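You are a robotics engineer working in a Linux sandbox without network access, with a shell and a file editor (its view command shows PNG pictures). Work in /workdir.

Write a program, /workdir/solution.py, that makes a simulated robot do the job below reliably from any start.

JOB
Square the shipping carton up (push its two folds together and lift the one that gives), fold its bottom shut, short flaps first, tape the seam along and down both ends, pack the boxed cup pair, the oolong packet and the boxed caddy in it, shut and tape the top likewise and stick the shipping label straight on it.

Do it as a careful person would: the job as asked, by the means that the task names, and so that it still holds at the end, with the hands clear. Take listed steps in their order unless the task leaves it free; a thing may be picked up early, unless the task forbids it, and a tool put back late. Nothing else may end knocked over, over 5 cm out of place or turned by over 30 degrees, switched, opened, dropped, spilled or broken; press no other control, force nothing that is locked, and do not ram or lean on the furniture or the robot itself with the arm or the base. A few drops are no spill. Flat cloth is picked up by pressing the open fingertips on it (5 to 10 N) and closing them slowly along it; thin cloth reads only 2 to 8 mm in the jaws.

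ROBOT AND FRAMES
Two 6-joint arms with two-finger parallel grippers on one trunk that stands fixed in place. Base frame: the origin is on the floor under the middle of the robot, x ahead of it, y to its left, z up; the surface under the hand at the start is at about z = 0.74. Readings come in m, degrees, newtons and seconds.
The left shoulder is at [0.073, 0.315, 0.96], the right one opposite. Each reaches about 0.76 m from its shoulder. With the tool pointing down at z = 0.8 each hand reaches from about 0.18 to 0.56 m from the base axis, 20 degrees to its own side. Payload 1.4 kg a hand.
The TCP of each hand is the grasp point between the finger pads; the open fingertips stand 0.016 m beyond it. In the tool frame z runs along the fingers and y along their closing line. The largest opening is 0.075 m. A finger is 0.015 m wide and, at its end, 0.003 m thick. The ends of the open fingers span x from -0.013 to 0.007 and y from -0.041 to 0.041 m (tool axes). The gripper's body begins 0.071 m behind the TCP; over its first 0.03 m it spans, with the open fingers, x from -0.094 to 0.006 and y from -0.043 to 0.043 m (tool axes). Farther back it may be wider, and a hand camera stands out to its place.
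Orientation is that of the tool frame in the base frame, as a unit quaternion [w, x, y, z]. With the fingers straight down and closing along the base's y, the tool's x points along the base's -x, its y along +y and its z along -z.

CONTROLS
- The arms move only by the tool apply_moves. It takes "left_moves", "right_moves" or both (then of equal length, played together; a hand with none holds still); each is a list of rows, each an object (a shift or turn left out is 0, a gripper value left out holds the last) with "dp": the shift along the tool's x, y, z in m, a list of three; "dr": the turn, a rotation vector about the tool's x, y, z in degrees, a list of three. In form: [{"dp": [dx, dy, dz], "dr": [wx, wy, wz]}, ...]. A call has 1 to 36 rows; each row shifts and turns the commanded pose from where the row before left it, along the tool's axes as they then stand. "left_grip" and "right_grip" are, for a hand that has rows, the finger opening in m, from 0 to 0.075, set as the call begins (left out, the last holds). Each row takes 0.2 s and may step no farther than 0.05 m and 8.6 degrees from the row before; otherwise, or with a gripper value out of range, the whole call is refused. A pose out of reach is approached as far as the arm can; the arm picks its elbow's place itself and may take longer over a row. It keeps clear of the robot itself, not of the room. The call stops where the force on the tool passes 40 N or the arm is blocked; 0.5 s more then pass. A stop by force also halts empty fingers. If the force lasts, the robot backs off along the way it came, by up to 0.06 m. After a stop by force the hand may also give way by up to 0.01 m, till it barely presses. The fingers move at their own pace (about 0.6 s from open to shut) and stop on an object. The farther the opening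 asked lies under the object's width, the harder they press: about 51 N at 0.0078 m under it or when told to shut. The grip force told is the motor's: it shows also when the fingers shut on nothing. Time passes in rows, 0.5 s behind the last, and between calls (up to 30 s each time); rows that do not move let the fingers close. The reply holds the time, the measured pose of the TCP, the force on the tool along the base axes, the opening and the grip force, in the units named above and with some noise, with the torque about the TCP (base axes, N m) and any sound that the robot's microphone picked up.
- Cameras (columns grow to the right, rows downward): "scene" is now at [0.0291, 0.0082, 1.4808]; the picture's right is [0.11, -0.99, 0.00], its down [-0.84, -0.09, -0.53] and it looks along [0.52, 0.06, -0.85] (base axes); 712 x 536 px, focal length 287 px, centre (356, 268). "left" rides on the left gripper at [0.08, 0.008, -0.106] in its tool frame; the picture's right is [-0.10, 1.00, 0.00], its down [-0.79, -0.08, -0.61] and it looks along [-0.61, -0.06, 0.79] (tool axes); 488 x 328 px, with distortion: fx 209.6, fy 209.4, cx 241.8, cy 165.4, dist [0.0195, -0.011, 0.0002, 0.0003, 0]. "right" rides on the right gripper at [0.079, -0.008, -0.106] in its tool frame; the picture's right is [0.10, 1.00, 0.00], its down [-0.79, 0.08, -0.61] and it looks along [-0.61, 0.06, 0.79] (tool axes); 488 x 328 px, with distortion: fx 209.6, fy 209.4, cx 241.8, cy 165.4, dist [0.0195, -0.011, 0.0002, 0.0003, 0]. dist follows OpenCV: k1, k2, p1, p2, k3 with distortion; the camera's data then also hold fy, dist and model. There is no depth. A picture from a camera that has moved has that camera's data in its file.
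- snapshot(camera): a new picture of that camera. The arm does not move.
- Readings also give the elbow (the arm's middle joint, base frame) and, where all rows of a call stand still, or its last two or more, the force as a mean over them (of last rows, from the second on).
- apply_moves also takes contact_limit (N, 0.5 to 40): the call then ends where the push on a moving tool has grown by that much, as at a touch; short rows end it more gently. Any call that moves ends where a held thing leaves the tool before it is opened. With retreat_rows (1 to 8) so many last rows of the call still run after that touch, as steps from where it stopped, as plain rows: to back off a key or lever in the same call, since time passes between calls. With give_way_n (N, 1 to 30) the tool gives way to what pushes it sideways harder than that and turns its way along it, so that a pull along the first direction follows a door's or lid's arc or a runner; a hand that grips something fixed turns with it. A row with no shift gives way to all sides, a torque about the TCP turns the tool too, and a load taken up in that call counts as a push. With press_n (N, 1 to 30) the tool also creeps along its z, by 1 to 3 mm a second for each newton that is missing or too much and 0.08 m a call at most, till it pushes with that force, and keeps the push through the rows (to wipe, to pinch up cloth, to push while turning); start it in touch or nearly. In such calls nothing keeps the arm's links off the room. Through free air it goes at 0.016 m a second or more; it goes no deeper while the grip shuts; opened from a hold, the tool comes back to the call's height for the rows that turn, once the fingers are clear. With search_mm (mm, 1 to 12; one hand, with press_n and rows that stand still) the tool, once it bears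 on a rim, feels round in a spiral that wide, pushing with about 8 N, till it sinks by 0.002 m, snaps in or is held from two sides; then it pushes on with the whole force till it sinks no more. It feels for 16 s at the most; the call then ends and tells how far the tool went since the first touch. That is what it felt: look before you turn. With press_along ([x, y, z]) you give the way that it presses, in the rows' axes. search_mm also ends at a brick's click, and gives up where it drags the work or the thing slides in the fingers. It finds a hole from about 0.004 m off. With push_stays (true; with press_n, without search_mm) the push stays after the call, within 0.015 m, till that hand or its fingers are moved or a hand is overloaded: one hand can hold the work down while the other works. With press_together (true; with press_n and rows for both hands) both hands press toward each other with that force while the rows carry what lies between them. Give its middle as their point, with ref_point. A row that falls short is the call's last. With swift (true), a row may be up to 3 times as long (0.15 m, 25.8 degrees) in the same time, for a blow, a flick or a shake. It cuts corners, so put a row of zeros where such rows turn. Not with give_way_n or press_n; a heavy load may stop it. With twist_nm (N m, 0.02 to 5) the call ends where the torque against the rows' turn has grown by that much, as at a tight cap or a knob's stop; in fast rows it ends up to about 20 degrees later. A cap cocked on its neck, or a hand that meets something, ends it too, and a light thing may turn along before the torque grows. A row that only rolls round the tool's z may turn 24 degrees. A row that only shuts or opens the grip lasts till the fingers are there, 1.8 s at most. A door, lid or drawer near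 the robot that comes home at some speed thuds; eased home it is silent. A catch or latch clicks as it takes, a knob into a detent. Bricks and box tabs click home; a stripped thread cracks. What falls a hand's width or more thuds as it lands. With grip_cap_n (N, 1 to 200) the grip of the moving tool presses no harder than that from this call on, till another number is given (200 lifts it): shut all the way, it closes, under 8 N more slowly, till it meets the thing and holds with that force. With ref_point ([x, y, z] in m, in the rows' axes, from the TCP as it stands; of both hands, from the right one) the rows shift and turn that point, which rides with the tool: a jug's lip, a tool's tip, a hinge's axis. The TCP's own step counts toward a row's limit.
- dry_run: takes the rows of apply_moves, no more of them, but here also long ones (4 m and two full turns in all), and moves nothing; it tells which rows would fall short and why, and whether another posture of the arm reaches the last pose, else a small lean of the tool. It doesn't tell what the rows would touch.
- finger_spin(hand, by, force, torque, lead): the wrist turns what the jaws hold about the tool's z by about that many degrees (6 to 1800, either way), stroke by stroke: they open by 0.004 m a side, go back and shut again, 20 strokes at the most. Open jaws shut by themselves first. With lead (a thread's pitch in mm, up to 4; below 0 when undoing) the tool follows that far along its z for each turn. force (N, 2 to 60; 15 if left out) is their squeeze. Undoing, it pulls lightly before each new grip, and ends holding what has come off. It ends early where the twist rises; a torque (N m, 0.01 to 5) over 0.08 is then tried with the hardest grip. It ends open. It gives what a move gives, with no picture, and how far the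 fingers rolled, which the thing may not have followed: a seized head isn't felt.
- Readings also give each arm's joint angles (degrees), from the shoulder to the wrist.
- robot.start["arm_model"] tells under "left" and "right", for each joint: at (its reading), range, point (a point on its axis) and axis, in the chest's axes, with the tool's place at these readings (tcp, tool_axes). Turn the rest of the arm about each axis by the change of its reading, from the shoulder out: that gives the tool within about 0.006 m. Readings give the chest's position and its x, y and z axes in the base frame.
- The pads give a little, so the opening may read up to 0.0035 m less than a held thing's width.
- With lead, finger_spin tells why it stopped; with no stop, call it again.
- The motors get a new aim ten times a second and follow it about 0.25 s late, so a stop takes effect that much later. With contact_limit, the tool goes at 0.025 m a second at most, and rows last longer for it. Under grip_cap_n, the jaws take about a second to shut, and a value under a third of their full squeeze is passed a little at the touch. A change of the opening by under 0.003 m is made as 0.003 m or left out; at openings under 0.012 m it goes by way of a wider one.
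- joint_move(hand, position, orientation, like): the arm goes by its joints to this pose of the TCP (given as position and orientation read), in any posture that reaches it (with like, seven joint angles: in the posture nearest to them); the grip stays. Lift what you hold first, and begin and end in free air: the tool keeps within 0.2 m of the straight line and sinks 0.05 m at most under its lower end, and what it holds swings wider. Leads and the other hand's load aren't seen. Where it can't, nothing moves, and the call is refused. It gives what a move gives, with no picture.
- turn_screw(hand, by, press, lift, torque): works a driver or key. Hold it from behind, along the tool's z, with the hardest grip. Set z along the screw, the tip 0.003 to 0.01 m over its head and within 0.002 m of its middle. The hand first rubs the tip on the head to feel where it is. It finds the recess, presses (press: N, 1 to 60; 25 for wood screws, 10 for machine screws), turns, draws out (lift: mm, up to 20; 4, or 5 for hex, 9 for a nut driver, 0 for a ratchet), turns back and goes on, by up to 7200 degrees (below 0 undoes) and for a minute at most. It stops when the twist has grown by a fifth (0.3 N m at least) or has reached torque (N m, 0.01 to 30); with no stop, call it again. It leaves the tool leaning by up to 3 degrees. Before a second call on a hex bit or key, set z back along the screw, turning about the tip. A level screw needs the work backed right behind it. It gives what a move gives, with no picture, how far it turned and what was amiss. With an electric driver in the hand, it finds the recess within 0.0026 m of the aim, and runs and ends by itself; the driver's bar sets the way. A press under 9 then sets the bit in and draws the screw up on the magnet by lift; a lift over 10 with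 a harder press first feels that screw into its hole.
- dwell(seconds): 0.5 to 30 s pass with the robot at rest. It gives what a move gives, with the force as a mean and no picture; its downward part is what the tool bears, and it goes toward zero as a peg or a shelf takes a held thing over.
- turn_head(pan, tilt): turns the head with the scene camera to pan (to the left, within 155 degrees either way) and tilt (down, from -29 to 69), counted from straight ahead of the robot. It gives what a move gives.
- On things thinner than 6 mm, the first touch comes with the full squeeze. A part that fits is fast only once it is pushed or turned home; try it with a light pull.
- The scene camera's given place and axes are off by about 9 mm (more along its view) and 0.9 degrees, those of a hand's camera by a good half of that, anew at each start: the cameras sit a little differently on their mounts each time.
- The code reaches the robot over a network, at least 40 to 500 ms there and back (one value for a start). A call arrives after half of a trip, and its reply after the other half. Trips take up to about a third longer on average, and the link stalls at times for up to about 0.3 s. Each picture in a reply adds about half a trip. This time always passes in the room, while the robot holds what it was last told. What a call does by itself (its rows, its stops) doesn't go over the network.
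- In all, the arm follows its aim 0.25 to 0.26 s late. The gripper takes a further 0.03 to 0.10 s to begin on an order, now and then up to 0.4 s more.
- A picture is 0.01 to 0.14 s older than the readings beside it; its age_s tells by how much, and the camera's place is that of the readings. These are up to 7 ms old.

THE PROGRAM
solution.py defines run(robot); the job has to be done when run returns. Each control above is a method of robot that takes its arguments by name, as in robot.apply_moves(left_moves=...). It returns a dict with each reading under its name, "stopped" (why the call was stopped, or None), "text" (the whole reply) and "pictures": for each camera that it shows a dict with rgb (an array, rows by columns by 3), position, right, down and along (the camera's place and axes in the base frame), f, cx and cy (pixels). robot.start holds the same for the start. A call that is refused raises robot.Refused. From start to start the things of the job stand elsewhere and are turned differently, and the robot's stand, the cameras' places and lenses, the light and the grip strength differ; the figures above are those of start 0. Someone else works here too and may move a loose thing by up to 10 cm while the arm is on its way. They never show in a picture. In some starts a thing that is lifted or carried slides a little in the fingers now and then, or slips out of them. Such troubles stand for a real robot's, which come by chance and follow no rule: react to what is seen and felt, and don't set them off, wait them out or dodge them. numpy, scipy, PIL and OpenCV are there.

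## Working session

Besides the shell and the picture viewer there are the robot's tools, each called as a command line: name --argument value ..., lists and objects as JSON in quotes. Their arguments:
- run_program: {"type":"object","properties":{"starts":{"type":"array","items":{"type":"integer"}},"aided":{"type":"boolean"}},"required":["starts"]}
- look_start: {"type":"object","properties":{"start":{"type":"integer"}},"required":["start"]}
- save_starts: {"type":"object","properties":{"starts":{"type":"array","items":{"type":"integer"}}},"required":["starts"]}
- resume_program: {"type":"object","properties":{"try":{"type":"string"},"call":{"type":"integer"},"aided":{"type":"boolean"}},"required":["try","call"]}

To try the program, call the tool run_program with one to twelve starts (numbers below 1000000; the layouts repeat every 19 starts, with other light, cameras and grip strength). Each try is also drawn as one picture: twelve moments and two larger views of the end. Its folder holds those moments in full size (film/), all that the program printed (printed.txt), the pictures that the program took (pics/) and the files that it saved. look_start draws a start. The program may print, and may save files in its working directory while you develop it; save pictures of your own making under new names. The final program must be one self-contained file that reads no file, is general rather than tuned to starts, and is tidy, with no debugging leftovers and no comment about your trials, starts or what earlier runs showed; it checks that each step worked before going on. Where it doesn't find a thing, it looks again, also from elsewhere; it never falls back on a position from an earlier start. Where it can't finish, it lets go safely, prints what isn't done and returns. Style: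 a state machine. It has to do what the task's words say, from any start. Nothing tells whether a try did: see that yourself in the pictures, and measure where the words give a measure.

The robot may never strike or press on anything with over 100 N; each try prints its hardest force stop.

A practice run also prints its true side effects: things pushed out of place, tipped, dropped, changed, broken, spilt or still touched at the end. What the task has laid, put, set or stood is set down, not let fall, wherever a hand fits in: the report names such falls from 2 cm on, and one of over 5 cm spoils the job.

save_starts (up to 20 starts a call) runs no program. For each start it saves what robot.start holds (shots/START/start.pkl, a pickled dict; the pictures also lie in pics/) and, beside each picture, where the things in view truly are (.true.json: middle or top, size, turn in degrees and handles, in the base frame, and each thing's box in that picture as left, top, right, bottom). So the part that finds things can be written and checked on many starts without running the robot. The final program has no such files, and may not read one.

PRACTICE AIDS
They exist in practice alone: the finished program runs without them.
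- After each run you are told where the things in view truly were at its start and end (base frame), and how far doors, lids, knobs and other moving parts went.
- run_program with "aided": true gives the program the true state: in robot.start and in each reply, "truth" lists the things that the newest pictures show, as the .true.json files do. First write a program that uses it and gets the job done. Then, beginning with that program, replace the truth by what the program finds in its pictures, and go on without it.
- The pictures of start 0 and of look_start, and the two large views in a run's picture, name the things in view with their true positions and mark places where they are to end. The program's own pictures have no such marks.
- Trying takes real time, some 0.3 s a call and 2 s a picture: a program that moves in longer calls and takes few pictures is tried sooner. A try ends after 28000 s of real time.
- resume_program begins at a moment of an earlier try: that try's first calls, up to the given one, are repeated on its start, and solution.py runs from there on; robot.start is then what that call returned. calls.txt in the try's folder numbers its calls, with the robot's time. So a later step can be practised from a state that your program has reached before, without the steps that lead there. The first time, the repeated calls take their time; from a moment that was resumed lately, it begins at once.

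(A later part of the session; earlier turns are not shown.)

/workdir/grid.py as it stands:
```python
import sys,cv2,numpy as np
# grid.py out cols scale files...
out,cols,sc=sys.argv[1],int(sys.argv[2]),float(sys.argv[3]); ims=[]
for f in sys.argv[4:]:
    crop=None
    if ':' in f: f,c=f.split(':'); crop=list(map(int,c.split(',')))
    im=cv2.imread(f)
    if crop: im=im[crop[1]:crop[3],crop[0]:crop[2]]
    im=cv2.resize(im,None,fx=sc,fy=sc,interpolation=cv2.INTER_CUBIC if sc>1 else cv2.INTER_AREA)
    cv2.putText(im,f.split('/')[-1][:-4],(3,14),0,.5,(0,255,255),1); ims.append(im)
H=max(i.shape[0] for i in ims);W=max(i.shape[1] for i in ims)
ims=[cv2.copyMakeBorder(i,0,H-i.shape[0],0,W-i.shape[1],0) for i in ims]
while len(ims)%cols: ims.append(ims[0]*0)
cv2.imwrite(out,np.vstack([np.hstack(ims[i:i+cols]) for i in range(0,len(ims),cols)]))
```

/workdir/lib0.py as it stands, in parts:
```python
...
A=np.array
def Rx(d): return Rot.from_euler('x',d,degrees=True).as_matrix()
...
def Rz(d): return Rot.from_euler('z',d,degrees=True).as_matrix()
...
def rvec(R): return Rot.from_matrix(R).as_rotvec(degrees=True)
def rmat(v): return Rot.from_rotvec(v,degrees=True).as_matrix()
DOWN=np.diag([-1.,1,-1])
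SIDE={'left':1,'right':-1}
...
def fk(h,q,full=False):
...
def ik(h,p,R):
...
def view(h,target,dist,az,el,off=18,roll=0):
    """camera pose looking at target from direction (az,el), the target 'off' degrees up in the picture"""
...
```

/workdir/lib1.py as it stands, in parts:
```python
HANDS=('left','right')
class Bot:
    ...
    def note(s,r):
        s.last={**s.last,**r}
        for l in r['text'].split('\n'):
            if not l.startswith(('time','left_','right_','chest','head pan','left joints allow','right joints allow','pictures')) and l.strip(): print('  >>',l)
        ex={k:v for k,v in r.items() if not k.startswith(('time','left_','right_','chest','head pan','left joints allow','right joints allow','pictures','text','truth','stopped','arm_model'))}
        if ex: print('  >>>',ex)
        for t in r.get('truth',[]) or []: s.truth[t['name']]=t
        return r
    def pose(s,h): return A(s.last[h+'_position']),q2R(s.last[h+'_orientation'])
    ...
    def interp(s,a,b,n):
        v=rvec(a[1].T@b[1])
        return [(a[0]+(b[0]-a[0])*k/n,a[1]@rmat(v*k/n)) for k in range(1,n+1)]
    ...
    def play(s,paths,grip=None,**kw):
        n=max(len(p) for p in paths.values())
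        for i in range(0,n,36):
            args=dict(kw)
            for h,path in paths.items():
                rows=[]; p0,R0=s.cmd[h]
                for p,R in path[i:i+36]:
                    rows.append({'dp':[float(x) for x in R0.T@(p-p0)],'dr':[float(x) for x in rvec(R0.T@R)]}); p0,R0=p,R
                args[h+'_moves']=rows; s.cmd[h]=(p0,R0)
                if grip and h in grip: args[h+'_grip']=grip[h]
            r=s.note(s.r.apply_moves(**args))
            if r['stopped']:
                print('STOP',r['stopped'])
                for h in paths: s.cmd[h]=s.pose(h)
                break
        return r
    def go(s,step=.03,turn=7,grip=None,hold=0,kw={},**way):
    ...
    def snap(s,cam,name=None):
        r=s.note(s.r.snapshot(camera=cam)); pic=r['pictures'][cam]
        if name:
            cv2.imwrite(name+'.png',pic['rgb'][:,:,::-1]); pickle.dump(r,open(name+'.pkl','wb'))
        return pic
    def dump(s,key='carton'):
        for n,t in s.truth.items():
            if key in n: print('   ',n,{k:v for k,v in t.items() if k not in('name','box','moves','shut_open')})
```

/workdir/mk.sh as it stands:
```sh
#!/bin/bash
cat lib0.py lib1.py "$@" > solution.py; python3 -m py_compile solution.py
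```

```bash
cd /workdir; R=runs/005_start17; python3 grid.py tmp/a.png 3 2 $R/v1.png:60,0,360,240 $R/v2.png:90,0,390,240 $R/v3.png:90,0,390,240 $R/v4.png:90,0,390,240 $R/v5.png:90,0,390,240 $R/s0.png:200,130,500,370
```

```text
(no output)
```

View /workdir/tmp/a.png

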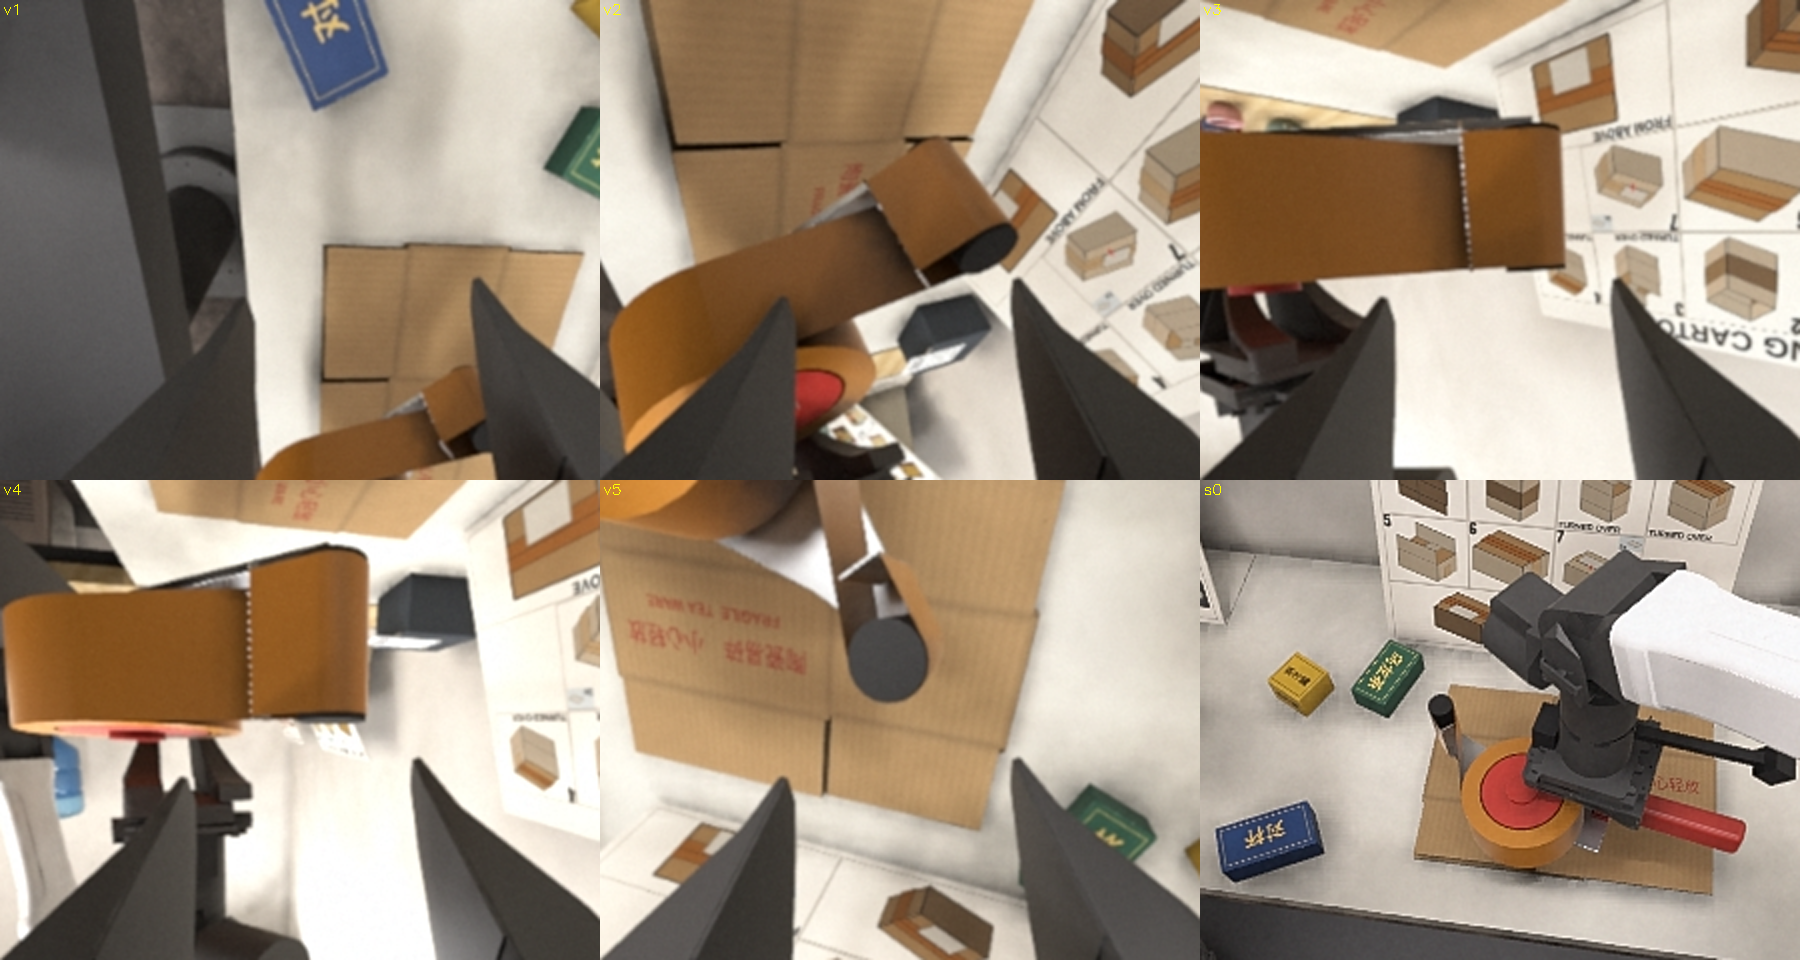

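```bash
cd /workdir; cat >> lib0.py <<'EOF'
class Cam:
    def __init__(s,pic):
        s.p=A(pic['position'],float); R=np.column_stack([pic['right'],pic['down'],pic['along']]).astype(float)
        u,_,vt=np.linalg.svd(R); s.R=u@vt
        s.K=A([[pic['f'],0,pic['cx']],[0,pic.get('fy',pic['f']),pic['cy']],[0,0,1.]]); s.d=A(pic.get('dist',[0.]*5),float); s.rgb=pic.get('rgb')
    def proj(s,P):
        c=(np.atleast_2d(P)-s.p)@s.R; x=c[:,:2]/c[:,2:]; r2=(x*x).sum(1,keepdims=True)
        x=x*(1+s.d[0]*r2+s.d[1]*r2*r2)
        return x*[s.K[0,0],s.K[1,1]]+s.K[:2,2]
    def ray(s,uv):
        x=cv2.undistortPoints(A(uv,float).reshape(-1,1,2),s.K,s.d)[:,0]
        return np.c_[x,np.ones(len(x))]@s.R.T
    def onz(s,uv,z):
        d=s.ray(uv); return s.p+d*((z-s.p[2])/d[:,2:])
    def moved(s,x):
        import copy
        c=copy.copy(s); c.p=s.p+x[:3]; c.R=rmat(x[3:6])@s.R; return c
def corners(t):
    return A(t['centre'])+A([[i,j,k] for i in(-.5,.5) for j in(-.5,.5) for k in(-.5,.5)])*t['size']@Rz(t['yaw']).T
EOF
cat > t.py <<'EOF'
from lib0 import *
from scipy.optimize import least_squares
def fit(pic,things):
    c=Cam(pic); H,W=pic['rgb'].shape[:2]
    T=[t for t in things if 'box' in t and 'size' in t and t['name'] in('boxed cup pair','oolong packet','boxed caddy','shipping label','parts holder','brewer base','label feeder','shipping carton','millstone lid','infuser basket','tasting cup')]
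    def res(x):
        k=c.moved(x); r=[]
        for t in T:
            uv=k.proj(corners(t)); b=np.r_[uv.min(0),uv.max(0)]; tb=A(t['box'])
            ok=(tb>[1,1,-9,-9])&(tb<[9999,9999,W-2,H-2]); r+=list((b-tb)[ok])
        return np.r_[r,x[:3]/.03]
    o=least_squares(res,np.zeros(6),loss='soft_l1',x_scale=[.01]*3+[1]*3)
    return o.x,len(T),np.median(np.abs(o.fun))
if __name__=='__main__':
  for cam in('scene','left','right'):
    for s in range(19):
        st=pickle.load(open(f'shots/{s}/start.pkl','rb')); pic=st['pictures'][cam]
        x,n,e=fit(pic,json.load(open(f'shots/{s}/pics/000_{cam}.true.json'))['things'])
        if n<3: continue
        ex=''
        if cam!='scene':
            d=A(st[cam+'_position'])-pic['position']; ex=np.round((x[:3]+rmat(x[3:])@d-d)*1000)
        print(cam,s,n,'%.2f'%e,np.round(x[:3]*1000),np.round(x[3:],1),ex,pic['f'])
EOF
python3 t.py
```

```text
scene 0 6 0.47 [  5. -11.  21.] [0.3 1.8 0.2]  287.3
scene 1 4 1.29 [-26.  -6.  26.] [ 0.5 -0.9 -0.3]  346.3
scene 2 5 1.22 [  6. -56.   1.] [ 3.1 -0.6  1.7]  304.5
scene 3 5 0.59 [ 17. -23.   8.] [0.5 0.9 0.6]  323.7
scene 4 6 0.67 [ 31. -36.  37.] [1.  2.5 1.1]  282.1
scene 5 4 0.64 [ 19. -16.  12.] [0.3 2.4 0.7]  296.1
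scene 6 7 0.58 [31. -4. -1.] [-0.5  2.5 -0. ]  273.0
scene 7 6 0.65 [-12. -23.  18.] [ 1.7 -0.   0.2]  285.1
scene 8 3 0.19 [ 6. -0. 11.] [-0.6  0.8 -0.2]  367.9
scene 9 7 0.59 [ 25. -13.  23.] [-0.6  3.2  0.3]  335.2
scene 10 7 0.60 [ 13. -22.  18.] [ 0.5  0.9 -0.1]  295.2
scene 11 4 1.10 [-12.   3.  49.] [-1.5  1.9 -1.4]  300.9
scene 12 8 0.59 [32. -1. 18.] [0.6 3.1 0.1]  309.9
scene 13 4 0.50 [15. -3. 23.] [ 0.4  1.6 -1. ]  334.5
scene 14 4 0.29 [  4. -48.  13.] [1.4 1.3 0.5]  309.6
scene 15 5 1.88 [-57. -48. -50.] [ 3.1 -4.7  0.2]  348.4
scene 16 3 0.23 [-4.  4. 15.] [-0.5  0.1 -0.3]  355.4
scene 17 4 0.83 [  2. -36.  17.] [3.1 0.9 0.4]  348.1
scene 18 4 0.42 [-13.  -5.  12.] [-0.2 -1.2 -0.8]  305.2
left 0 6 1.69 [-8.  1. 14.] [ 3.5 -0.2 -0.6] [-8.  6. 14.] 209.6
left 1 6 0.70 [34.  0. 24.] [ 1.6  3.7 -2. ] [26.  1. 18.] 209.6
left 2 6 1.62 [ 8. 39. 22.] [-7.1  4.  -2. ] [-1. 23. 18.] 209.6
left 3 6 1.07 [-10.  32. -10.] [-5.8 -1.5 -2.6] [-8. 18. -6.] 209.6
left 4 7 1.35 [27.  4. 28.] [-0.5  6.4 -3. ] [14. -1. 20.] 209.6
left 5 6 0.92 [-5. -5. 24.] [ 1.  -1.5 -1.9] [-3. -6. 26.] 209.6
left 6 7 0.80 [ 11. -12.   3.] [2.2 2.3 1.2] [ 7. -6.  0.] 209.6
left 7 4 0.34 [-10.  -4.   1.] [ 1.5 -1.9  1.9] [-6.  2.  4.] 209.6
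left 8 5 0.63 [22. 13. 11.] [-5.3  1.6 -4.9] [17. -4. 10.] 209.6
left 9 6 0.95 [  2. -12.  -0.] [-4.6  1.4  2.7] [ -0. -17.  -1.] 209.6
left 10 7 1.46 [-2. 15.  7.] [ 0.3 -3.1  2. ] [ 4. 18. 12.] 209.6
left 11 5 1.18 [47. 17. 29.] [-3.5  8.2 -4.5] [30.  4. 20.] 209.6
left 12 7 1.72 [24. -6.  5.] [-0.2  2.9  1.3] [18. -5.  2.] 209.6
left 13 5 0.98 [29. 33. 19.] [-8.9  6.7  5.8] [18. 23. 13.] 209.6
left 14 6 1.05 [ 28. -13.  25.] [-1.5  7.6  1.1] [ 13. -14.  16.] 209.6
left 15 6 1.61 [ -4. -10.  24.] [-0.7  1.7  1.8] [-7. -9. 22.] 209.6
left 16 5 1.28 [108.  37.  31.] [-4.  16.1 -0.9] [75. 28. 14.] 209.6
left 17 5 0.91 [70. 46. 42.] [-6.7 13.4 -0.3] [43. 32. 28.] 209.6
left 18 6 1.28 [40.  4. 12.] [-1.6  6.7 -0.3] [27.  1.  4.] 209.6
right 0 3 0.67 [-8. 18. 19.] [-6.5 -4.  -0.1] [-1.  6. 24.] 209.6
right 1 3 0.16 [ 0. -6. 10.] [-1.2  4.5 -0.8] [-8. -9.  4.] 209.6
right 2 4 0.32 [-6. -8. -0.] [-0.8 -2.2  0.9] [-2. -8.  3.] 209.6
right 3 3 0.42 [-6. 18. -7.] [ 3.  -2.1 -2. ] [-1. 20. -3.] 209.6
right 5 3 0.33 [-14.   0.  15.] [-1.4 -2.  -0.9] [-10.  -3.  17.] 209.6
right 6 4 0.51 [-5. -1. 11.] [-1.   0.1 -2.1] [-5. -5. 11.] 209.6
right 7 4 0.58 [-8. -5.  4.] [ 1.4  0.1 -0.5] [-8. -3.  4.] 209.6
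right 8 4 0.36 [-4. -3.  1.] [-1.1 -1.3 -0.4] [-2. -6.  2.] 209.6
right 9 4 0.42 [13. -6.  9.] [-1.   3.4  0.5] [ 6. -7.  5.] 209.6
right 11 4 0.51 [10. -4.  0.] [-2.6  1.   1.1] [ 8. -7. -2.] 209.6
right 12 4 0.64 [  8. -26.  12.] [0.1 2.5 0. ] [  3. -26.   8.] 209.6
right 13 4 0.26 [-7.  8. -7.] [ 4.9 -3.7  3.6] [-2. 22. -0.] 209.6
right 14 4 0.33 [ 7. -8. 16.] [ 0.3  1.  -1.6] [  5. -10.  14.] 209.6
right 15 3 0.24 [ 2.  4. 20.] [-2.5  0.5  0.4] [ 1.  0. 19.] 209.6
right 16 4 0.45 [ 1. -1.  7.] [ 0.9 -0.4  3.8] [1. 6. 8.] 209.6
right 17 4 1.14 [ 23. -36.  13.] [2.2 2.5 0.7] [ 18. -31.  10.] 209.6
right 18 4 0.56 [-6.  7. -3.] [ 1.2 -1.  -3.8] [-4.  4. -1.] 209.6
```

```bash
cd /workdir; python3 - <<'EOF'
s=open('lib1.py').read()
s=s.replace("""        ex={k:v for k,v in r.items() if not k.startswith(('time','left_','right_','chest','head pan','left joints allow','right joints allow','pictures','text','truth','stopped','arm_model'))}
        if ex: print('  >>>',ex)
""","").replace("'pictures'))","'pictures','taken'))")
s=s.replace("""            if r['stopped']:
                print('STOP',r['stopped'])
""","""            if r['stopped'] or 'out of reach' in r['text']:
""")
s+='''
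    def settle(s,n=1,**tg):
        for i in range(n):
            w={}
            for h,(p,R) in tg.items():
                q,Q=s.pose(h); c=s.cmd[h]; w[h]=(c[0]+.8*(A(p)-q),rmat(.7*rvec(R@Q.T))@c[1])
            s.go(**w)
    def rel(s,h,d): return (s.cmd[h][0]+d,None)
    def carton(s,name=None,cams=('scene',)):
        s.truth={}
        for c in cams: s.snap(c,name and name+'_'+c[0])
        t=s.truth; o=''
        if 'shipping carton' in t: c=t['shipping carton']; o+='front c %s yaw %s tilt %s |'%(c['centre'],c['yaw'],c['tilt'])
        if 'shipping carton inside' in t: c=t['shipping carton inside']; o+='in %s %s |'%(c['top'],c['yaw'])
        for n in sorted(t):
            if n.startswith('shipping carton ') and 'now' in t[n]: o+=' %s=%d'%(''.join(w[0] for w in n.split()[2:]),t[n]['now'])
        print('   CARTON',name,o)
'''
open('lib1.py','w').write(s)
EOF
cat > e4.py <<'EOF'
def run(robot):
    b=Bot(robot)
    RL=Rx(-25)@DOWN; RR=Rx(15)@DOWN
    def tip(p,R): return (A(p)-R@[-.003,0,.016],R)
    L=tip([.385,.20,.79],RL); Rr=tip([.385,-.19,.79],RR)
    b.go(left=[([.385,.25,.9],RL),L],right=[([.385,-.21,.9],RR),Rr],grip={'left':0,'right':0})
    b.settle(left=L,right=Rr)
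    b.go(step=.005,left=b.rel('left',[0,0,-.04]),right=b.rel('right',[0,0,-.04]))
    for i in range(4):
        b.go(step=.005,left=b.rel('left',[0,0,-.004]),right=b.rel('right',[0,0,-.004]))
    b.carton('a',('scene','left','right'))
    for i in range(5):
        b.go(step=.005,left=b.rel('left',[0,-.008,0]),right=b.rel('right',[0,.008,0]))
    b.carton('b',('scene','left','right'))
    for i in range(4):
        b.go(step=.005,right=b.rel('right',[0,.002,.012])); b.carton()
    b.carton('c',('scene','left','right'))
EOF
./mk.sh e4.py
```

```text
(no output)
```

run_program --starts '[17]' --aided true

```text
start 17: the program ran to its end; ended at 20 s after 29 calls; force stops 1, the hardest at 40 N; side effects: none; picture: runs/006_start17/film.png
truly, at the start (base frame, m): shipping carton middle [0.385, 0.075, 0.742], turned -90.0 degrees; boxed cup pair middle [0.258, 0.332, 0.759], turned 117.0 degrees; shipping carton inside top [0.343, 0.075, 0.813], turned -90.0 degrees; oolong packet middle [0.493, 0.249, 0.757], turned 159.0 degrees; boxed caddy middle [0.468, 0.356, 0.76], turned -118.0 degrees; shipping label middle [0.578, -0.335, 0.815], turned -90.0 degrees; shipping carton back bottom flap middle [0.301, -0.065, 0.751], turned to 0.0 degrees (shut 90.0, open 0.0); shipping carton front bottom flap middle [0.301, 0.075, 0.742], turned to 0.0 degrees (shut 90.0, open 0.0); shipping carton back wall middle [0.385, -0.065, 0.751], turned to 178.0 degrees (shut 90.0, open 0.0); shipping carton left bottom flap middle [0.305, 0.105, 0.748], turned to 0.0 degrees (shut 90.0, open 0.0); shipping carton left wall middle [0.385, 0.105, 0.748], turned to 2.0 degrees (shut 90.0, open 0.0); shipping carton left top flap middle [0.465,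 0.105, 0.748], turned to 0.0 degrees (shut 90.0, open 0.0); shipping carton back top flap middle [0.469, -0.065, 0.751], turned to 0.0 degrees (shut 90.0, open 0.0); shipping carton front top flap middle [0.469, 0.075, 0.742], turned to 0.0 degrees (shut 90.0, open 0.0); millstone lid middle [0.295, 0.51, 0.752], turned 90.0 degrees; millstone bowl middle [0.425, 0.524, 0.771], turned -30.0 degrees
truly, at the end (base frame, m): shipping carton middle [0.386, 0.085, 0.742], turned -93.0 degrees; boxed cup pair middle [0.258, 0.332, 0.759], turned 117.0 degrees; shipping carton inside top [0.344, 0.087, 0.813], turned -93.0 degrees; oolong packet middle [0.493, 0.249, 0.757], turned 159.0 degrees; boxed caddy middle [0.468, 0.356, 0.76], turned -118.0 degrees; shipping carton right wall middle [0.378, -0.085, 0.744], turned to 2.0 degrees (shut 90.0, open 0.0); shipping carton left wall middle [0.388, 0.115, 0.748], turned to 2.0 degrees (shut 90.0, open 0.0); shipping carton back wall middle [0.379, -0.055, 0.751], turned to 178.0 degrees (shut 90.0, open 0.0); shipping carton left bottom flap middle [0.308, 0.119, 0.748], turned to 0.0 degrees (shut 90.0, open 0.0); shipping carton right bottom flap middle [0.298, -0.081, 0.744], turned to -0.0 degrees (shut 90.0, open 0.0); shipping carton left top flap middle [0.468, 0.111, 0.748], turned to 0.0 degrees (shut 90.0, open 0.0); red tape gun middle [0.379, -0.29, 0.769], turned 0.0 degrees; shipping carton back top flap middle [0.463, -0.059, 0.751], turned to 0.0 degrees (shut 90.0, open 0.0); shipping carton back bottom flap middle [0.296, -0.05, 0.751], turned to 0.0 degrees (shut 90.0, open 0.0); shipping carton front bottom flap middle [0.303, 0.089, 0.742], turned to 0.0 degrees (shut 90.0, open 0.0); shipping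 carton front top flap middle [0.47, 0.081, 0.742], turned to 0.0 degrees (shut 90.0, open 0.0)
truly, parts that move: shipping carton back bottom flap turns from 90 (shut) to 0 (open) degrees: 0 at the start, 0 to 0 on the way, 0 at the end; shipping carton front bottom flap turns from 90 (shut) to 0 (open) degrees: 0 at the start, 0 to 0 on the way, 0 at the end; shipping carton back wall turns from 90 (shut) to 0 (open) degrees: 178 at the start, 178 to 178 on the way, 178 at the end; shipping carton left bottom flap turns from 90 (shut) to 0 (open) degrees: 0 at the start, 0 to 0 on the way, 0 at the end; shipping carton left wall turns from 90 (shut) to 0 (open) degrees: 2 at the start, 2 to 2 on the way, 2 at the end; shipping carton left top flap turns from 90 (shut) to 0 (open) degrees: 0 at the start, 0 to 0 on the way, 0 at the end; shipping carton back top flap turns from 90 (shut) to 0 (open) degrees: 0 at the start, 0 to 0 on the way, 0 at the end; shipping carton front top flap turns from 90 (shut) to 0 (open) degrees: 0 at the start, 0 to 0 on the way, 0 at the end
0.8  9.7 13.5] w 0.0 q [  4.6  40.  109.6  27.1  66.9   6.8]
t12.3 r [ 0.3899 -0.1906  0.7548] err [  8.1 -25.1  10.2] [-3.4 -1.4 -0.3] F [-0.3 -8.7 10.5] w 0.0 q [ 11.3  39.3 107.6  29.1  78.2  12. ]
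t13.3 l [0.3879 0.2022 0.7546] err [ 5.3 31.3 11.3] [ 3.5 -0.3  1.7] F [-0.7 11.7 14.5] w 0.0 q [  5.3  39.9 109.4  27.5  68.3   7.8]
t13.3 r [ 0.3899 -0.1859  0.755 ] err [  8.1 -28.4  10.4] [-4.8 -1.6 -0.1] F [-0.8 -8.7 12.1] w 0.0 q [ 12.6  39.3 107.1  29.5  79.8  13.1]
t14.3 l [0.388  0.2012 0.7544] err [ 5.4 38.3 11.1] [ 5.1 -0.2  1.8] F [-0.4 13.  15.8] w 0.0 q [  6.1  39.6 109.3  27.6  69.9   8.8]
t14.3 r [ 0.3901 -0.1751  0.755 ] err [  8.3 -25.6  10.4] [-4.2 -1.7 -0.4] F [-1.8 -6.   4.4] w 0.0 q [ 14.   39.5 106.8  29.1  79.3  14.6]
   CARTON b front c [0.385, 0.075, 0.742] yaw -90.0 tilt 0 |in [0.343, 0.075, 0.813] -90.0 | bbf=0 btf=0 bw=178 fbf=0 ftf=0 lbf=0 ltf=0 lw=2 rbf=0 rw=2
t15.7 r [ 0.3832 -0.1525  0.7578] err [ 1.4 -5.   1.2] [-1.3 -0.8  0.7] F [-2.2 -1.   0.7] w 0.0 q [ 16.3  39.6 106.7  28.9  76.4  16.1]
   CARTON None front c [0.386, 0.091, 0.742] yaw -92.0 tilt 0 |in [0.344, 0.092, 0.813] -92.0 | bbf=0 btf=0 bw=178 fbf=0 ftf=0 lbf=0 ltf=0 lw=2 rbf=0 rw=2
  >> stops so far: 1, the hardest at 40 N
  >> stopped in row 3 (left hand): the force on the tool passed its limit at 40 N (the readings are from after the stop); the commanded pose is now the measured one
t17.0 r [ 0.3798 -0.1607  0.7573] err [0. 0. 0.] [0. 0. 0.] F [-0.4 -1.   0.4] w 0.0 q [ 15.8  39.5 106.7  30.5  77.8  16. ]
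   CARTON None front c [0.386, 0.082, 0.742] yaw -92.0 tilt 0 |in [0.344, 0.083, 0.813] -92.0 | bbf=0 btf=0 bw=178 fbf=0 ftf=0 lbf=0 ltf=0 lw=2 rbf=0 rw=2
  >> stops so far: 1, the hardest at 40 N
t18.3 r [ 0.379  -0.1586  0.7582] err [ -0.8   0.1 -11.1] [0.1 0.1 0.2] F [-0.9 -1.1 -1.6] w 0.0 q [ 16.   39.4 106.6  30.6  77.6  16. ]
   CARTON None front c [0.387, 0.083, 0.742] yaw -93.0 tilt 0 |in [0.344, 0.085, 0.814] -93.0 | bbf=0 btf=0 bw=178 fbf=0 ftf=0 lbf=0 ltf=0 lw=2 rbf=0 rw=2
  >> stops so far: 1, the hardest at 40 N
t19.6 r [ 0.376  -0.1571  0.7681] err [ -3.8  -0.4 -13.2] [0.3 0.5 0.6] F [ 0.6 -1.3 -1.3] w 0.0 q [ 16.4  37.9 106.6  32.5  77.4  16.1]
   CARTON None front c [0.386, 0.085, 0.742] yaw -93.0 tilt 0 |in [0.344, 0.087, 0.813] -93.0 | bbf=0 btf=0 bw=178 fbf=0 ftf=0 lbf=0 ltf=0 lw=2 rbf=0 rw=2
   CARTON c front c [0.386, 0.085, 0.742] yaw -93.0 tilt 0 |in [0.344, 0.087, 0.813] -93.0 | bbf=0 btf=0 bw=178 fbf=0 ftf=0 lbf=0 ltf=0 lw=2 rbf=0 rw=2
```

```bash
cd /workdir; R=runs/006_start17; head -22 $R/printed.txt | cut -c1-110;  python3 grid.py tmp/a.png 3 1.1 $R/b_s.png:130,100,618,428 $R/b_l.png $R/b_r.png
```

```text
t3.0 l [0.3813 0.2116 0.811 ] err [-0.7  4.8  6.5] [ 0.8  0.1 -0.4] F [0.6 0.6 0.2] w 0.0 q [  3.2  32.2 107.2
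t3.0 r [ 0.3822 -0.1999  0.8115] err [ 0.2 -5.8  6. ] [-1.   0.1  0.1] F [ 0.8 -0.7  0.6] w 0.0 q [  9.3  31.4
t3.7 l [0.3878 0.2085 0.8065] err [5.2 5.6 7.2] [ 1.1 -0.9 -0.2] F [0.1 1.7 1. ] w 0.0 q [  3.5  32.8 107.2  3
t3.7 r [ 0.3875 -0.1948  0.8085] err [ 5.7 -5.3  7.9] [-1.  -1.5  0.2] F [ 0.7 -0.4  1.8] w 0.0 q [  9.7  31.6
t6.1 l [0.3876 0.2072 0.7671] err [5.  4.3 7.8] [ 0.7 -1.1 -0.1] F [-0.2  0.5  1.5] w 0.0 q [  3.6  38.2 109.3
t6.1 r [ 0.3874 -0.1938  0.7694] err [ 5.6 -4.3  8.8] [-0.9 -1.2  0.1] F [-0.7 -0.5  0.7] w 0.0 q [  9.9  36.9
t6.9 l [0.3874 0.207  0.7632] err [4.8 4.1 7.9] [ 0.7 -1.  -0. ] F [-0.2  0.1  1.4] w 0.0 q [  3.6  38.8 109.4
t6.9 r [ 0.3883 -0.1936  0.7641] err [ 6.5 -4.1  7.5] [-0.9 -1.3  0.2] F [ 0.5 -0.9  0.8] w 0.0 q [  9.9  37.7
t7.6 l [0.3875 0.2071 0.759 ] err [4.9 4.2 7.7] [ 0.7 -1.  -0. ] F [0.3 0.7 1.1] w 0.0 q [  3.6  39.4 109.6  2
t7.6 r [ 0.3886 -0.1932  0.7612] err [ 6.8 -3.7  8.6] [-0.9 -1.3  0.2] F [0.4 0.2 0.7] w 0.0 q [  9.9  38.2 10
t8.4 l [0.3875 0.207  0.7551] err [4.9 4.1 7.8] [ 0.7 -1.  -0.1] F [ 0.  -0.7  1.5] w 0.0 q [  3.6  40.  109.6
t8.4 r [ 0.3889 -0.1931  0.7568] err [ 7.1 -3.6  8.2] [-0.9 -1.3  0.2] F [ 0.1 -0.3  1. ] w 0.0 q [  9.9  38.9
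t9.2 l [0.3878 0.2068 0.7543] err [ 5.2  3.9 11. ] [ 0.7 -1.  -0.1] F [-0.4  2.3  3.5] w 0.0 q [  3.6  40.2 10
t9.2 r [ 0.39   -0.1931  0.7547] err [ 8.2 -3.6 10.1] [-0.7 -1.6  0.2] F [-0.7 -1.7  4.7] w 0.0 q [  9.9  39.2
   CARTON a front c [0.385, 0.075, 0.742] yaw -90.0 tilt 0 |in [0.343, 0.075, 0.813] -90.0 | bbf=0 btf=0 bw=17
t10.4 l [0.3879 0.2059 0.7541] err [ 5.3 11.  10.8] [ 0.7 -1.   0.2] F [-0.5  4.4  5. ] w 0.0 q [  3.7  40.2 1
t10.4 r [ 0.3898 -0.1923  0.7549] err [  8.  -10.8  10.3] [-0.9 -1.5 -0.1] F [-0.3 -3.9  6.8] w 0.0 q [ 10.   
t11.4 l [0.3878 0.2047 0.7543] err [ 5.2 17.8 11. ] [ 0.9 -0.6  1.2] F [ 0.4  7.5 10.1] w 0.0 q [  3.9  40.2 1
t11.4 r [ 0.3901 -0.1914  0.7547] err [  8.3 -17.9  10.1] [-2.  -1.5 -0.5] F [-0.7 -7.2 10.9] w 0.0 q [ 10.6  
t12.3 l [0.3878 0.2034 0.7543] err [ 5.2 24.5 11. ] [ 2.2 -0.5  1.4] F [-0.8  9.7 13.5] w 0.0 q [  4.6  40.  1
t12.3 r [ 0.3899 -0.1906  0.7548] err [  8.1 -25.1  10.2] [-3.4 -1.4 -0.3] F [-0.3 -8.7 10.5] w 0.0 q [ 11.3  
t13.3 l [0.3879 0.2022 0.7546] err [ 5.3 31.3 11.3] [ 3.5 -0.3  1.7] F [-0.7 11.7 14.5] w 0.0 q [  5.3  39.9 1
```

View /workdir/tmp/a.png

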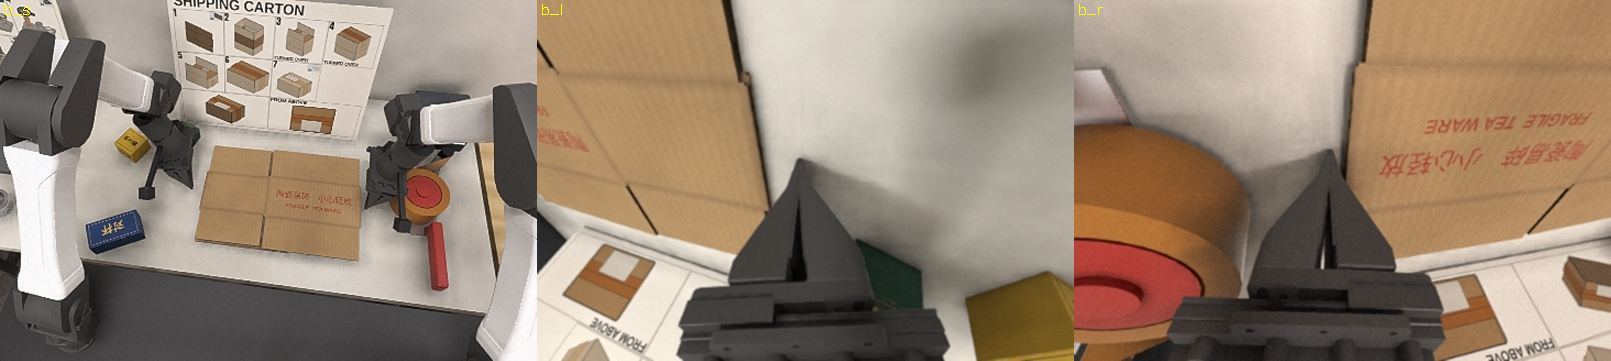

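```bash
cd /workdir; cat > e5.py <<'EOF'
def run(robot):
    b=Bot(robot); rng=np.random.default_rng(1); log=[]
    c=b.truth['shipping carton']; C=A(c['centre'])+Rz(c['yaw'])@[.07,0,0]
    b.go(left=([.25,.45,1.0],DOWN),right=([.25,-.4,1.0],DOWN))
    b.snap('scene','s0')
    for h in HANDS:
        s=SIDE[h]; k=0
        while k<14:
            p,R=view(h,C+rng.uniform(-.03,.03,3)*[1,1,0],rng.uniform(.26,.33),180-s*rng.uniform(-10,100),rng.uniform(40,88),15,rng.uniform(-60,60))
            q,m=ik(h,p,R)
            if m<8 or p[2]<.83 or p[0]<.24 or p[0]>C[0]+.06: continue
            if min(ik(h,*w)[1] for w in b.interp(b.cmd[h],(p,R),10))<3: continue
            for j in range(3):
                if j: p,R=fk(h,q+rng.normal(0,2.5,6))
                q0=b.q(h)
                r=b.go(**{h:(p,R)})
                log.append((h,q0,ik(h,*b.cmd[h])[0],b.q(h),r))
                if j==0:
                    b.snap(h,'%s%02d'%(h[0],k)); log.append((h,q0,ik(h,*b.cmd[h])[0],b.q(h),None))
            k+=1
        b.go(**{h:([.25,.45*s,1.0],DOWN)})
    pickle.dump(log,open('log.pkl','wb'))
EOF
./mk.sh e5.py
```

```text
(no output)
```

run_program --starts '[17,2]' --aided true

```text
start 17: the program ran to its end; ended at 140 s after 116 calls; force stops 0; side effects: none; picture: runs/007_start17/film.png
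truly, at the start (base frame, m): shipping carton middle [0.385, 0.075, 0.742], turned -90.0 degrees; boxed cup pair middle [0.258, 0.332, 0.759], turned 117.0 degrees; shipping carton inside top [0.343, 0.075, 0.813], turned -90.0 degrees; oolong packet middle [0.493, 0.249, 0.757], turned 159.0 degrees; boxed caddy middle [0.468, 0.356, 0.76], turned -118.0 degrees; shipping label middle [0.578, -0.335, 0.815], turned -90.0 degrees; shipping carton back bottom flap middle [0.301, -0.065, 0.751], turned to 0.0 degrees (shut 90.0, open 0.0); shipping carton front bottom flap middle [0.301, 0.075, 0.742], turned to 0.0 degrees (shut 90.0, open 0.0); shipping carton back wall middle [0.385, -0.065, 0.751], turned to 178.0 degrees (shut 90.0, open 0.0); shipping carton left bottom flap middle [0.305, 0.105, 0.748], turned to 0.0 degrees (shut 90.0, open 0.0); shipping carton left wall middle [0.385, 0.105, 0.748], turned to 2.0 degrees (shut 90.0, open 0.0); shipping carton left top flap middle [0.465, 0.105, 0.748], turned to 0.0 degrees (shut 90.0, open 0.0); shipping carton back top flap middle [0.469, -0.065, 0.751], turned to 0.0 degrees (shut 90.0, open 0.0); shipping carton front top flap middle [0.469, 0.075, 0.742], turned to 0.0 degrees (shut 90.0, open 0.0); millstone lid middle [0.295, 0.51, 0.752], turned 90.0 degrees; millstone bowl middle [0.425, 0.524, 0.771], turned -30.0 degrees
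truly, at the end (base frame, m): shipping carton middle [0.385, 0.075, 0.742], turned -90.0 degrees; boxed cup pair middle [0.258, 0.332, 0.759], turned 117.0 degrees; shipping carton inside top [0.343, 0.075, 0.813], turned -90.0 degrees; oolong packet middle [0.493, 0.249, 0.757], turned 159.0 degrees; boxed caddy middle [0.468, 0.356, 0.76], turned -118.0 degrees; shipping label middle [0.578, -0.335, 0.815], turned -90.0 degrees; tasting cup middle [0.27, -0.5, 0.754], turned 90.0 degrees; millstone lid middle [0.295, 0.51, 0.752], turned 90.0 degrees; tasting cup middle [0.19, -0.5, 0.754], turned 90.0 degrees; tasting cup middle [0.35, -0.5, 0.754], turned 90.0 degrees; tasting cup middle [0.27, -0.58, 0.754], turned 90.0 degrees; infuser basket middle [0.285, 0.6, 0.758], turned 90.0 degrees; tasting cup middle [0.19, -0.58, 0.754], turned 90.0 degrees; millstone bowl middle [0.425, 0.524, 0.771], turned -30.0 degrees; tasting cup middle [0.35, -0.58, 0.754], turned 90.0 degrees; little teapot middle [0.439, -0.544, 0.765], turned -82.0 degrees
truly, parts that move: shipping carton back bottom flap turns from 90 (shut) to 0 (open) degrees: 0 at the start, 0 to 0 on the way, 0 at the end; shipping carton front bottom flap turns from 90 (shut) to 0 (open) degrees: 0 at the start, 0 to 0 on the way, 0 at the end; shipping carton back wall turns from 90 (shut) to 0 (open) degrees: 178 at the start, 178 to 178 on the way, 178 at the end; shipping carton left bottom flap turns from 90 (shut) to 0 (open) degrees: 0 at the start, 0 to 0 on the way, 0 at the end; shipping carton left wall turns from 90 (shut) to 0 (open) degrees: 2 at the start, 2 to 2 on the way, 2 at the end; shipping carton left top flap turns from 90 (shut) to 0 (open) degrees: 0 at the start, 0 to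 0 on the way, 0 at the end; shipping carton back top flap turns from 90 (shut) to 0 (open) degrees: 0 at the start, 0 to 0 on the way, 0 at the end; shipping carton front top flap turns from 90 (shut) to 0 (open) degrees: 0 at the start, 0 to 0 on the way, 0 at the end
.6]
t107.3 r [ 0.334  -0.0334  0.8786] err [-4.4  0.8  2.7] [ 1.   0.1 -1.2] F [-3.3 -1.4  0.1] w 0.0749 q [39.5 32.6 85.8 57.4 83.  14.8]
t108.4 r [ 0.3783 -0.0729  0.9221] err [ -4.7  -7.3 -11.3] [-2.6  1.1  1.1] F [-0.3  0.6 -0.7] w 0.0749 q [30.7 25.8 85.8 57.2 83.1 16.7]
t111.6 r [ 0.3653 -0.0276  0.9098] err [-3.5  1.1  1.4] [ 0.7  1.1 -2. ] F [1.4 1.5 0.7] w 0.0749 q [ 49.3  27.4  87.5  54.3  96.9 -50.5]
t112.5 r [ 0.3782 -0.0425  0.9084] err [ 2.4 10.5 10.4] [ 2.9 -1.6 -0.5] F [-0.7  0.   0.9] w 0.0749 q [ 47.3  27.8  87.5  54.7  98.2 -54.2]
t113.4 r [ 0.3722 -0.0193  0.9029] err [-4.9 -9.6  2.8] [-1.4 -0.  -1.3] F [-3.2 -2.1 -1.2] w 0.0749 q [ 49.6  28.9  87.   52.7  96.8 -55.4]
t117.4 r [ 0.3199 -0.0263  0.9008] err [ 0.5 -0.9 -7.1] [-1.6 -0.2  2.8] F [2.9 2.8 0.5] w 0.0749 q [42.1 29.6 84.9 63.4 91.  45.6]
t118.4 r [ 0.3051 -0.0238  0.8923] err [ 3.  -1.1 10.1] [ 0.1 -1.3  0.4] F [-0.9  0.4  1.4] w 0.0749 q [43.8 29.7 86.9 63.  90.8 47. ]
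t119.4 r [ 0.3184 -0.0006  0.9128] err [ -1.5   0.4 -10. ] [0.1 1.2 0.8] F [ 0.2 -1.  -0.8] w 0.0749 q [45.9 29.6 81.7 63.2 93.5 48.7]
t121.9 r [ 0.418  -0.0577  0.8844] err [ 0.3 -0.2  5.8] [-0.8 -1.6 -1.5] F [-4.4 -1.7 -0.4] w 0.0749 q [ 30.9  45.4  62.8  68.7  76.2 -21.8]
t123.3 r [ 0.4657 -0.0904  0.8867] err [-9.5 -4.7 -9.4] [-2.4  2.5 -0.7] F [-1.4 -1.  -1.1] w 0.0749 q [ 24.2  45.3  62.2  63.7  75.2 -23.5]
t124.0 r [ 0.4491 -0.0788  0.8894] err [ -0.2   2.1 -19.4] [0.4 1.3 0.8] F [-0.1  0.4 -1.5] w 0.0749 q [ 27.   45.2  61.6  66.5  76.8 -23.5]
t127.2 r [ 0.3457 -0.0898  0.8911] err [-4.  -3.  -5.6] [-0.4  2.4 -1.7] F [1.9 1.1 0.2] w 0.0749 q [ 45.4   3.2 127.4  26.3  94.2 -86.4]
t128.3 r [ 0.354  -0.1146  0.8828] err [-1.9  2.9 -2. ] [-0.5  1.1  1.4] F [1.  1.6 1. ] w 0.0749 q [ 42.3   3.1 129.8  24.8  95.9 -87.6]
t129.2 r [ 0.337  -0.0912  0.8687] err [ 3.8 -4.1  6.8] [ 0.  -0.9 -1.7] F [0.3 0.1 1.2] w 0.0749 q [ 46.3   5.6 129.7  24.4  94.1 -89.7]
t134.8 r [ 0.3409 -0.0311  0.8857] err [ -2.2  -2.4 -10.4] [-2.1  0.4  2.8] F [ 3.1  1.9 -0.3] w 0.0749 q [ 34.8  22.5 100.9  46.4  83.1  68.5]
t135.6 r [ 0.3361 -0.0363  0.8787] err [-1.4  3.6 -0.9] [ 0.5  1.  -0.3] F [ 1.3  1.2 -0.1] w 0.0749 q [ 34.9  22.3 102.7  46.   84.   69.8]
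t136.8 r [ 0.3785 -0.04    0.9322] err [-10.6  -2.3 -13.5] [-1.5  2.2  1.4] F [-0.3  0.2 -0.5] w 0.0749 q [31.2 17.  99.  44.8 84.4 70.6]
t140.4 r [ 0.254  -0.4439  0.9999] err [ 4.   6.1 -0.1] [ 0.2 -1.3 -2.3] F [-1.9  0.1 -1.6] w 0.0749 q [-32.    0.7  99.1  79.2  89.1 -29.7]

start 2: the program ran to its end; ended at 143 s after 116 calls; force stops 0; side effects: none; picture: runs/007_start2/film.png
truly, at the start (base frame, m): shipping carton middle [0.451, 0.109, 0.742], turned -90.0 degrees; boxed cup pair middle [0.312, 0.384, 0.759], turned -35.0 degrees; shipping carton inside top [0.408, 0.109, 0.813], turned -90.0 degrees; oolong packet middle [0.453, 0.318, 0.757], turned 132.0 degrees; boxed caddy middle [0.554, 0.417, 0.76], turned -129.0 degrees; shipping label middle [0.628, -0.335, 0.815], turned -90.0 degrees; shipping carton back bottom flap middle [0.366, -0.03, 0.751], turned to 0.0 degrees (shut 90.0, open 0.0); millstone lid middle [0.345, 0.51, 0.752], turned 90.0 degrees; shipping carton back wall middle [0.45, -0.031, 0.751], turned to 178.0 degrees (shut 90.0, open 0.0); shipping carton front bottom flap middle [0.367, 0.109, 0.742], turned to 0.0 degrees (shut 90.0, open 0.0); millstone bowl middle [0.475, 0.524, 0.771], turned -30.0 degrees; shipping carton left bottom flap middle [0.371, 0.14, 0.748], turned to 0.0 degrees (shut 90.0, open 0.0); shipping carton left wall middle [0.451, 0.139, 0.748], turned to 2.0 degrees (shut 90.0, open 0.0); infuser basket middle [0.335, 0.6, 0.758], turned 90.0 degrees; shipping carton back top flap middle [0.534, -0.031, 0.751], turned to 0.0 degrees (shut 90.0, open 0.0); shipping carton left top flap middle [0.531, 0.139, 0.748], turned to 0.0 degrees (shut 90.0, open 0.0)
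truly, at the end (base frame, m): shipping carton middle [0.451, 0.109, 0.742], turned -90.0 degrees; boxed cup pair middle [0.312, 0.384, 0.759], turned -35.0 degrees; shipping carton inside top [0.408, 0.109, 0.813], turned -90.0 degrees; oolong packet middle [0.453, 0.318, 0.757], turned 132.0 degrees; boxed caddy middle [0.554, 0.417, 0.76], turned -129.0 degrees; shipping label middle [0.628, -0.335, 0.815], turned -90.0 degrees; tasting cup middle [0.24, -0.5, 0.754], turned 90.0 degrees; tasting cup middle [0.32, -0.5, 0.754], turned 90.0 degrees; millstone lid middle [0.345, 0.51, 0.752], turned 90.0 degrees; tasting cup middle [0.24, -0.58, 0.754], turned 90.0 degrees; tasting cup middle [0.32, -0.58, 0.754], turned 90.0 degrees; tasting cup middle [0.4, -0.5, 0.754], turned 90.0 degrees; infuser basket middle [0.335, 0.6, 0.758], turned 90.0 degrees; tasting cup middle [0.4, -0.58, 0.754], turned 90.0 degrees; millstone bowl middle [0.475, 0.524, 0.771], turned -30.0 degrees; crank handle middle [0.335, 0.679, 0.77], turned 90.0 degrees
truly, parts that move: shipping carton back bottom flap turns from 90 (shut) to 0 (open) degrees: 0 at the start, 0 to 0 on the way, 0 at the end; shipping carton back wall turns from 90 (shut) to 0 (open) degrees: 178 at the start, 178 to 178 on the way, 178 at the end; shipping carton front bottom flap turns from 90 (shut) to 0 (open) degrees: 0 at the start, 0 to 0 on the way, 0 at the end; shipping carton left bottom flap turns from 90 (shut) to 0 (open) degrees: 0 at the start, 0 to 0 on the way, 0 at the end; shipping carton left wall turns from 90 (shut) to 0 (open) degrees: 2 at the start, 2 to 2 on the way, 2 at the end; shipping carton back top flap turns from 90 (shut) to 0 (open) degrees: 0 at the start, 0 to 0 on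 the way, 0 at the end; shipping carton left top flap turns from 90 (shut) to 0 (open) degrees: 0 at the start, 0 to 0 on the way, 0 at the end; shipping carton front top flap turns from 90 (shut) to 0 (open) degrees: 0 at the start, 0 to 0 on the way, 0 at the end
 2.  -1.3] F [3.1 3.2 0.7] w 0.0749 q [ 45.4  46.   60.4  63.6  96.  -54.9]
t113.6 r [ 0.4439 -0.0136  0.8954] err [ 1.6  8.  -0. ] [ 2.  -0.6 -0.8] F [1.4 1.2 0.3] w 0.0749 q [ 43.6  46.1  60.5  64.5  97.2 -57.7]
t114.7 r [0.4397 0.0147 0.9025] err [-2.6 -7.9  5.6] [-0.9  0.3 -1.4] F [-2.3 -3.4 -0.4] w 0.0749 q [ 45.9  46.2  58.7  62.9  95.7 -58.7]
t118.6 r [0.3829 0.0065 0.897 ] err [ -2.5  -2.1 -10.9] [-2.2  0.9  2.6] F [4.6 3.7 1.2] w 0.0749 q [39.9 49.2 53.3 76.5 90.6 43.6]
t119.7 r [0.3715 0.0128 0.8849] err [ 3.5 -2.7  6.2] [-0.  -0.8  0.1] F [1.1 1.1 1.3] w 0.0749 q [41.2 49.2 56.1 74.8 90.4 44.8]
t120.7 r [0.3777 0.0338 0.9052] err [ -2.3  -0.3 -17.2] [-0.6  1.8  0.7] F [ 0.1  0.2 -0.8] w 0.0749 q [43.7 49.1 51.  75.3 93.3 46.6]
t123.3 r [0.4129 0.0018 0.8763] err [ -4.2  -3.  -14.1] [-2.6  1.1  2.1] F [ 4.7  1.6 -0.5] w 0.0749 q [30.4 37.8 81.9 52.6 76.4 93.2]
t124.3 r [ 0.4329 -0.0214  0.8896] err [  2.    2.6 -12.3] [-0.2  0.8 -0.8] F [ 1.1  1.1 -0.8] w 0.0749 q [26.5 36.1 81.9 52.7 76.  92.4]
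t125.3 r [ 0.4086 -0.0261  0.8648] err [ 3.7 -2.3 11.4] [ 0.4 -1.4  1.1] F [ 0.6 -0.3  1.1] w 0.0749 q [27.4 36.2 87.  52.8 76.1 98.2]
t127.5 r [0.4192 0.0254 0.8944] err [3.3 0.9 7.6] [ 1.3 -0.7 -2.6] F [-4.2 -2.2 -0.4] w 0.0749 q [33.1 48.7 57.9 65.5 76.  58.4]
t128.5 r [0.3908 0.0537 0.8816] err [-2.2 -6.   4. ] [-1.  -0.2 -0.2] F [-3.8 -2.8 -1. ] w 0.0749 q [37.7 51.2 56.5 66.1 75.3 57.4]
t129.7 r [0.3981 0.0123 0.8276] err [ 4.4  5.5 10.5] [ 1.5 -2.   1.3] F [-0.1  0.4  0.5] w 0.0749 q [32.9 56.3 59.9 66.3 75.5 59.4]
t130.8 r [0.408  0.0067 0.8961] err [-1.1  1.4  0. ] [0.4 1.  1.7] F [2.5 2.6 0.9] w 0.0749 q [33.  37.8 75.6 55.5 80.5 68.2]
t131.7 r [ 0.4055 -0.0041  0.8817] err [1.7 0.8 3.6] [ 1.   0.7 -0.9] F [1.7 0.6 0.2] w 0.0749 q [33.1 37.8 78.  54.9 83.5 68.7]
t132.9 r [ 0.4479 -0.0109  0.9353] err [ -7.   -1.1 -16.2] [-1.5  2.3  1.5] F [ 0.7  0.  -0.7] w 0.0749 q [29.8 33.8 73.7 53.5 84.  69.2]
t137.2 r [ 0.4307 -0.023   0.8977] err [ -2.4  -1.3 -11.2] [-0.4  2.4 -2.3] F [3.6 1.9 0.3] w 0.0749 q [ 39.8  34.2  79.   49.3  87.2 -48.3]
t138.5 r [0.4394 0.0082 0.9488] err [ -2.5  -3.1 -15. ] [-1.   2.5 -0.8] F [2.7 1.5 0.3] w 0.0749 q [ 42.3  28.4  79.4  43.8  87.5 -51.8]
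t139.8 r [ 0.4478 -0.0685  0.8973] err [ 6.2  9.2 12.1] [ 1.7 -2.2  1.4] F [0.2 0.5 0.3] w 0.0749 q [ 35.3  31.5  83.8  47.5  90.1 -51.8]
t143.4 r [ 0.2511 -0.449   0.9975] err [ 1.1  1.  -2.5] [-0.7 -0.8 -0.8] F [-1.1  0.6 -1. ] w 0.0749 q [-32.3   0.5 100.   78.4  90.2 -31.6]
```

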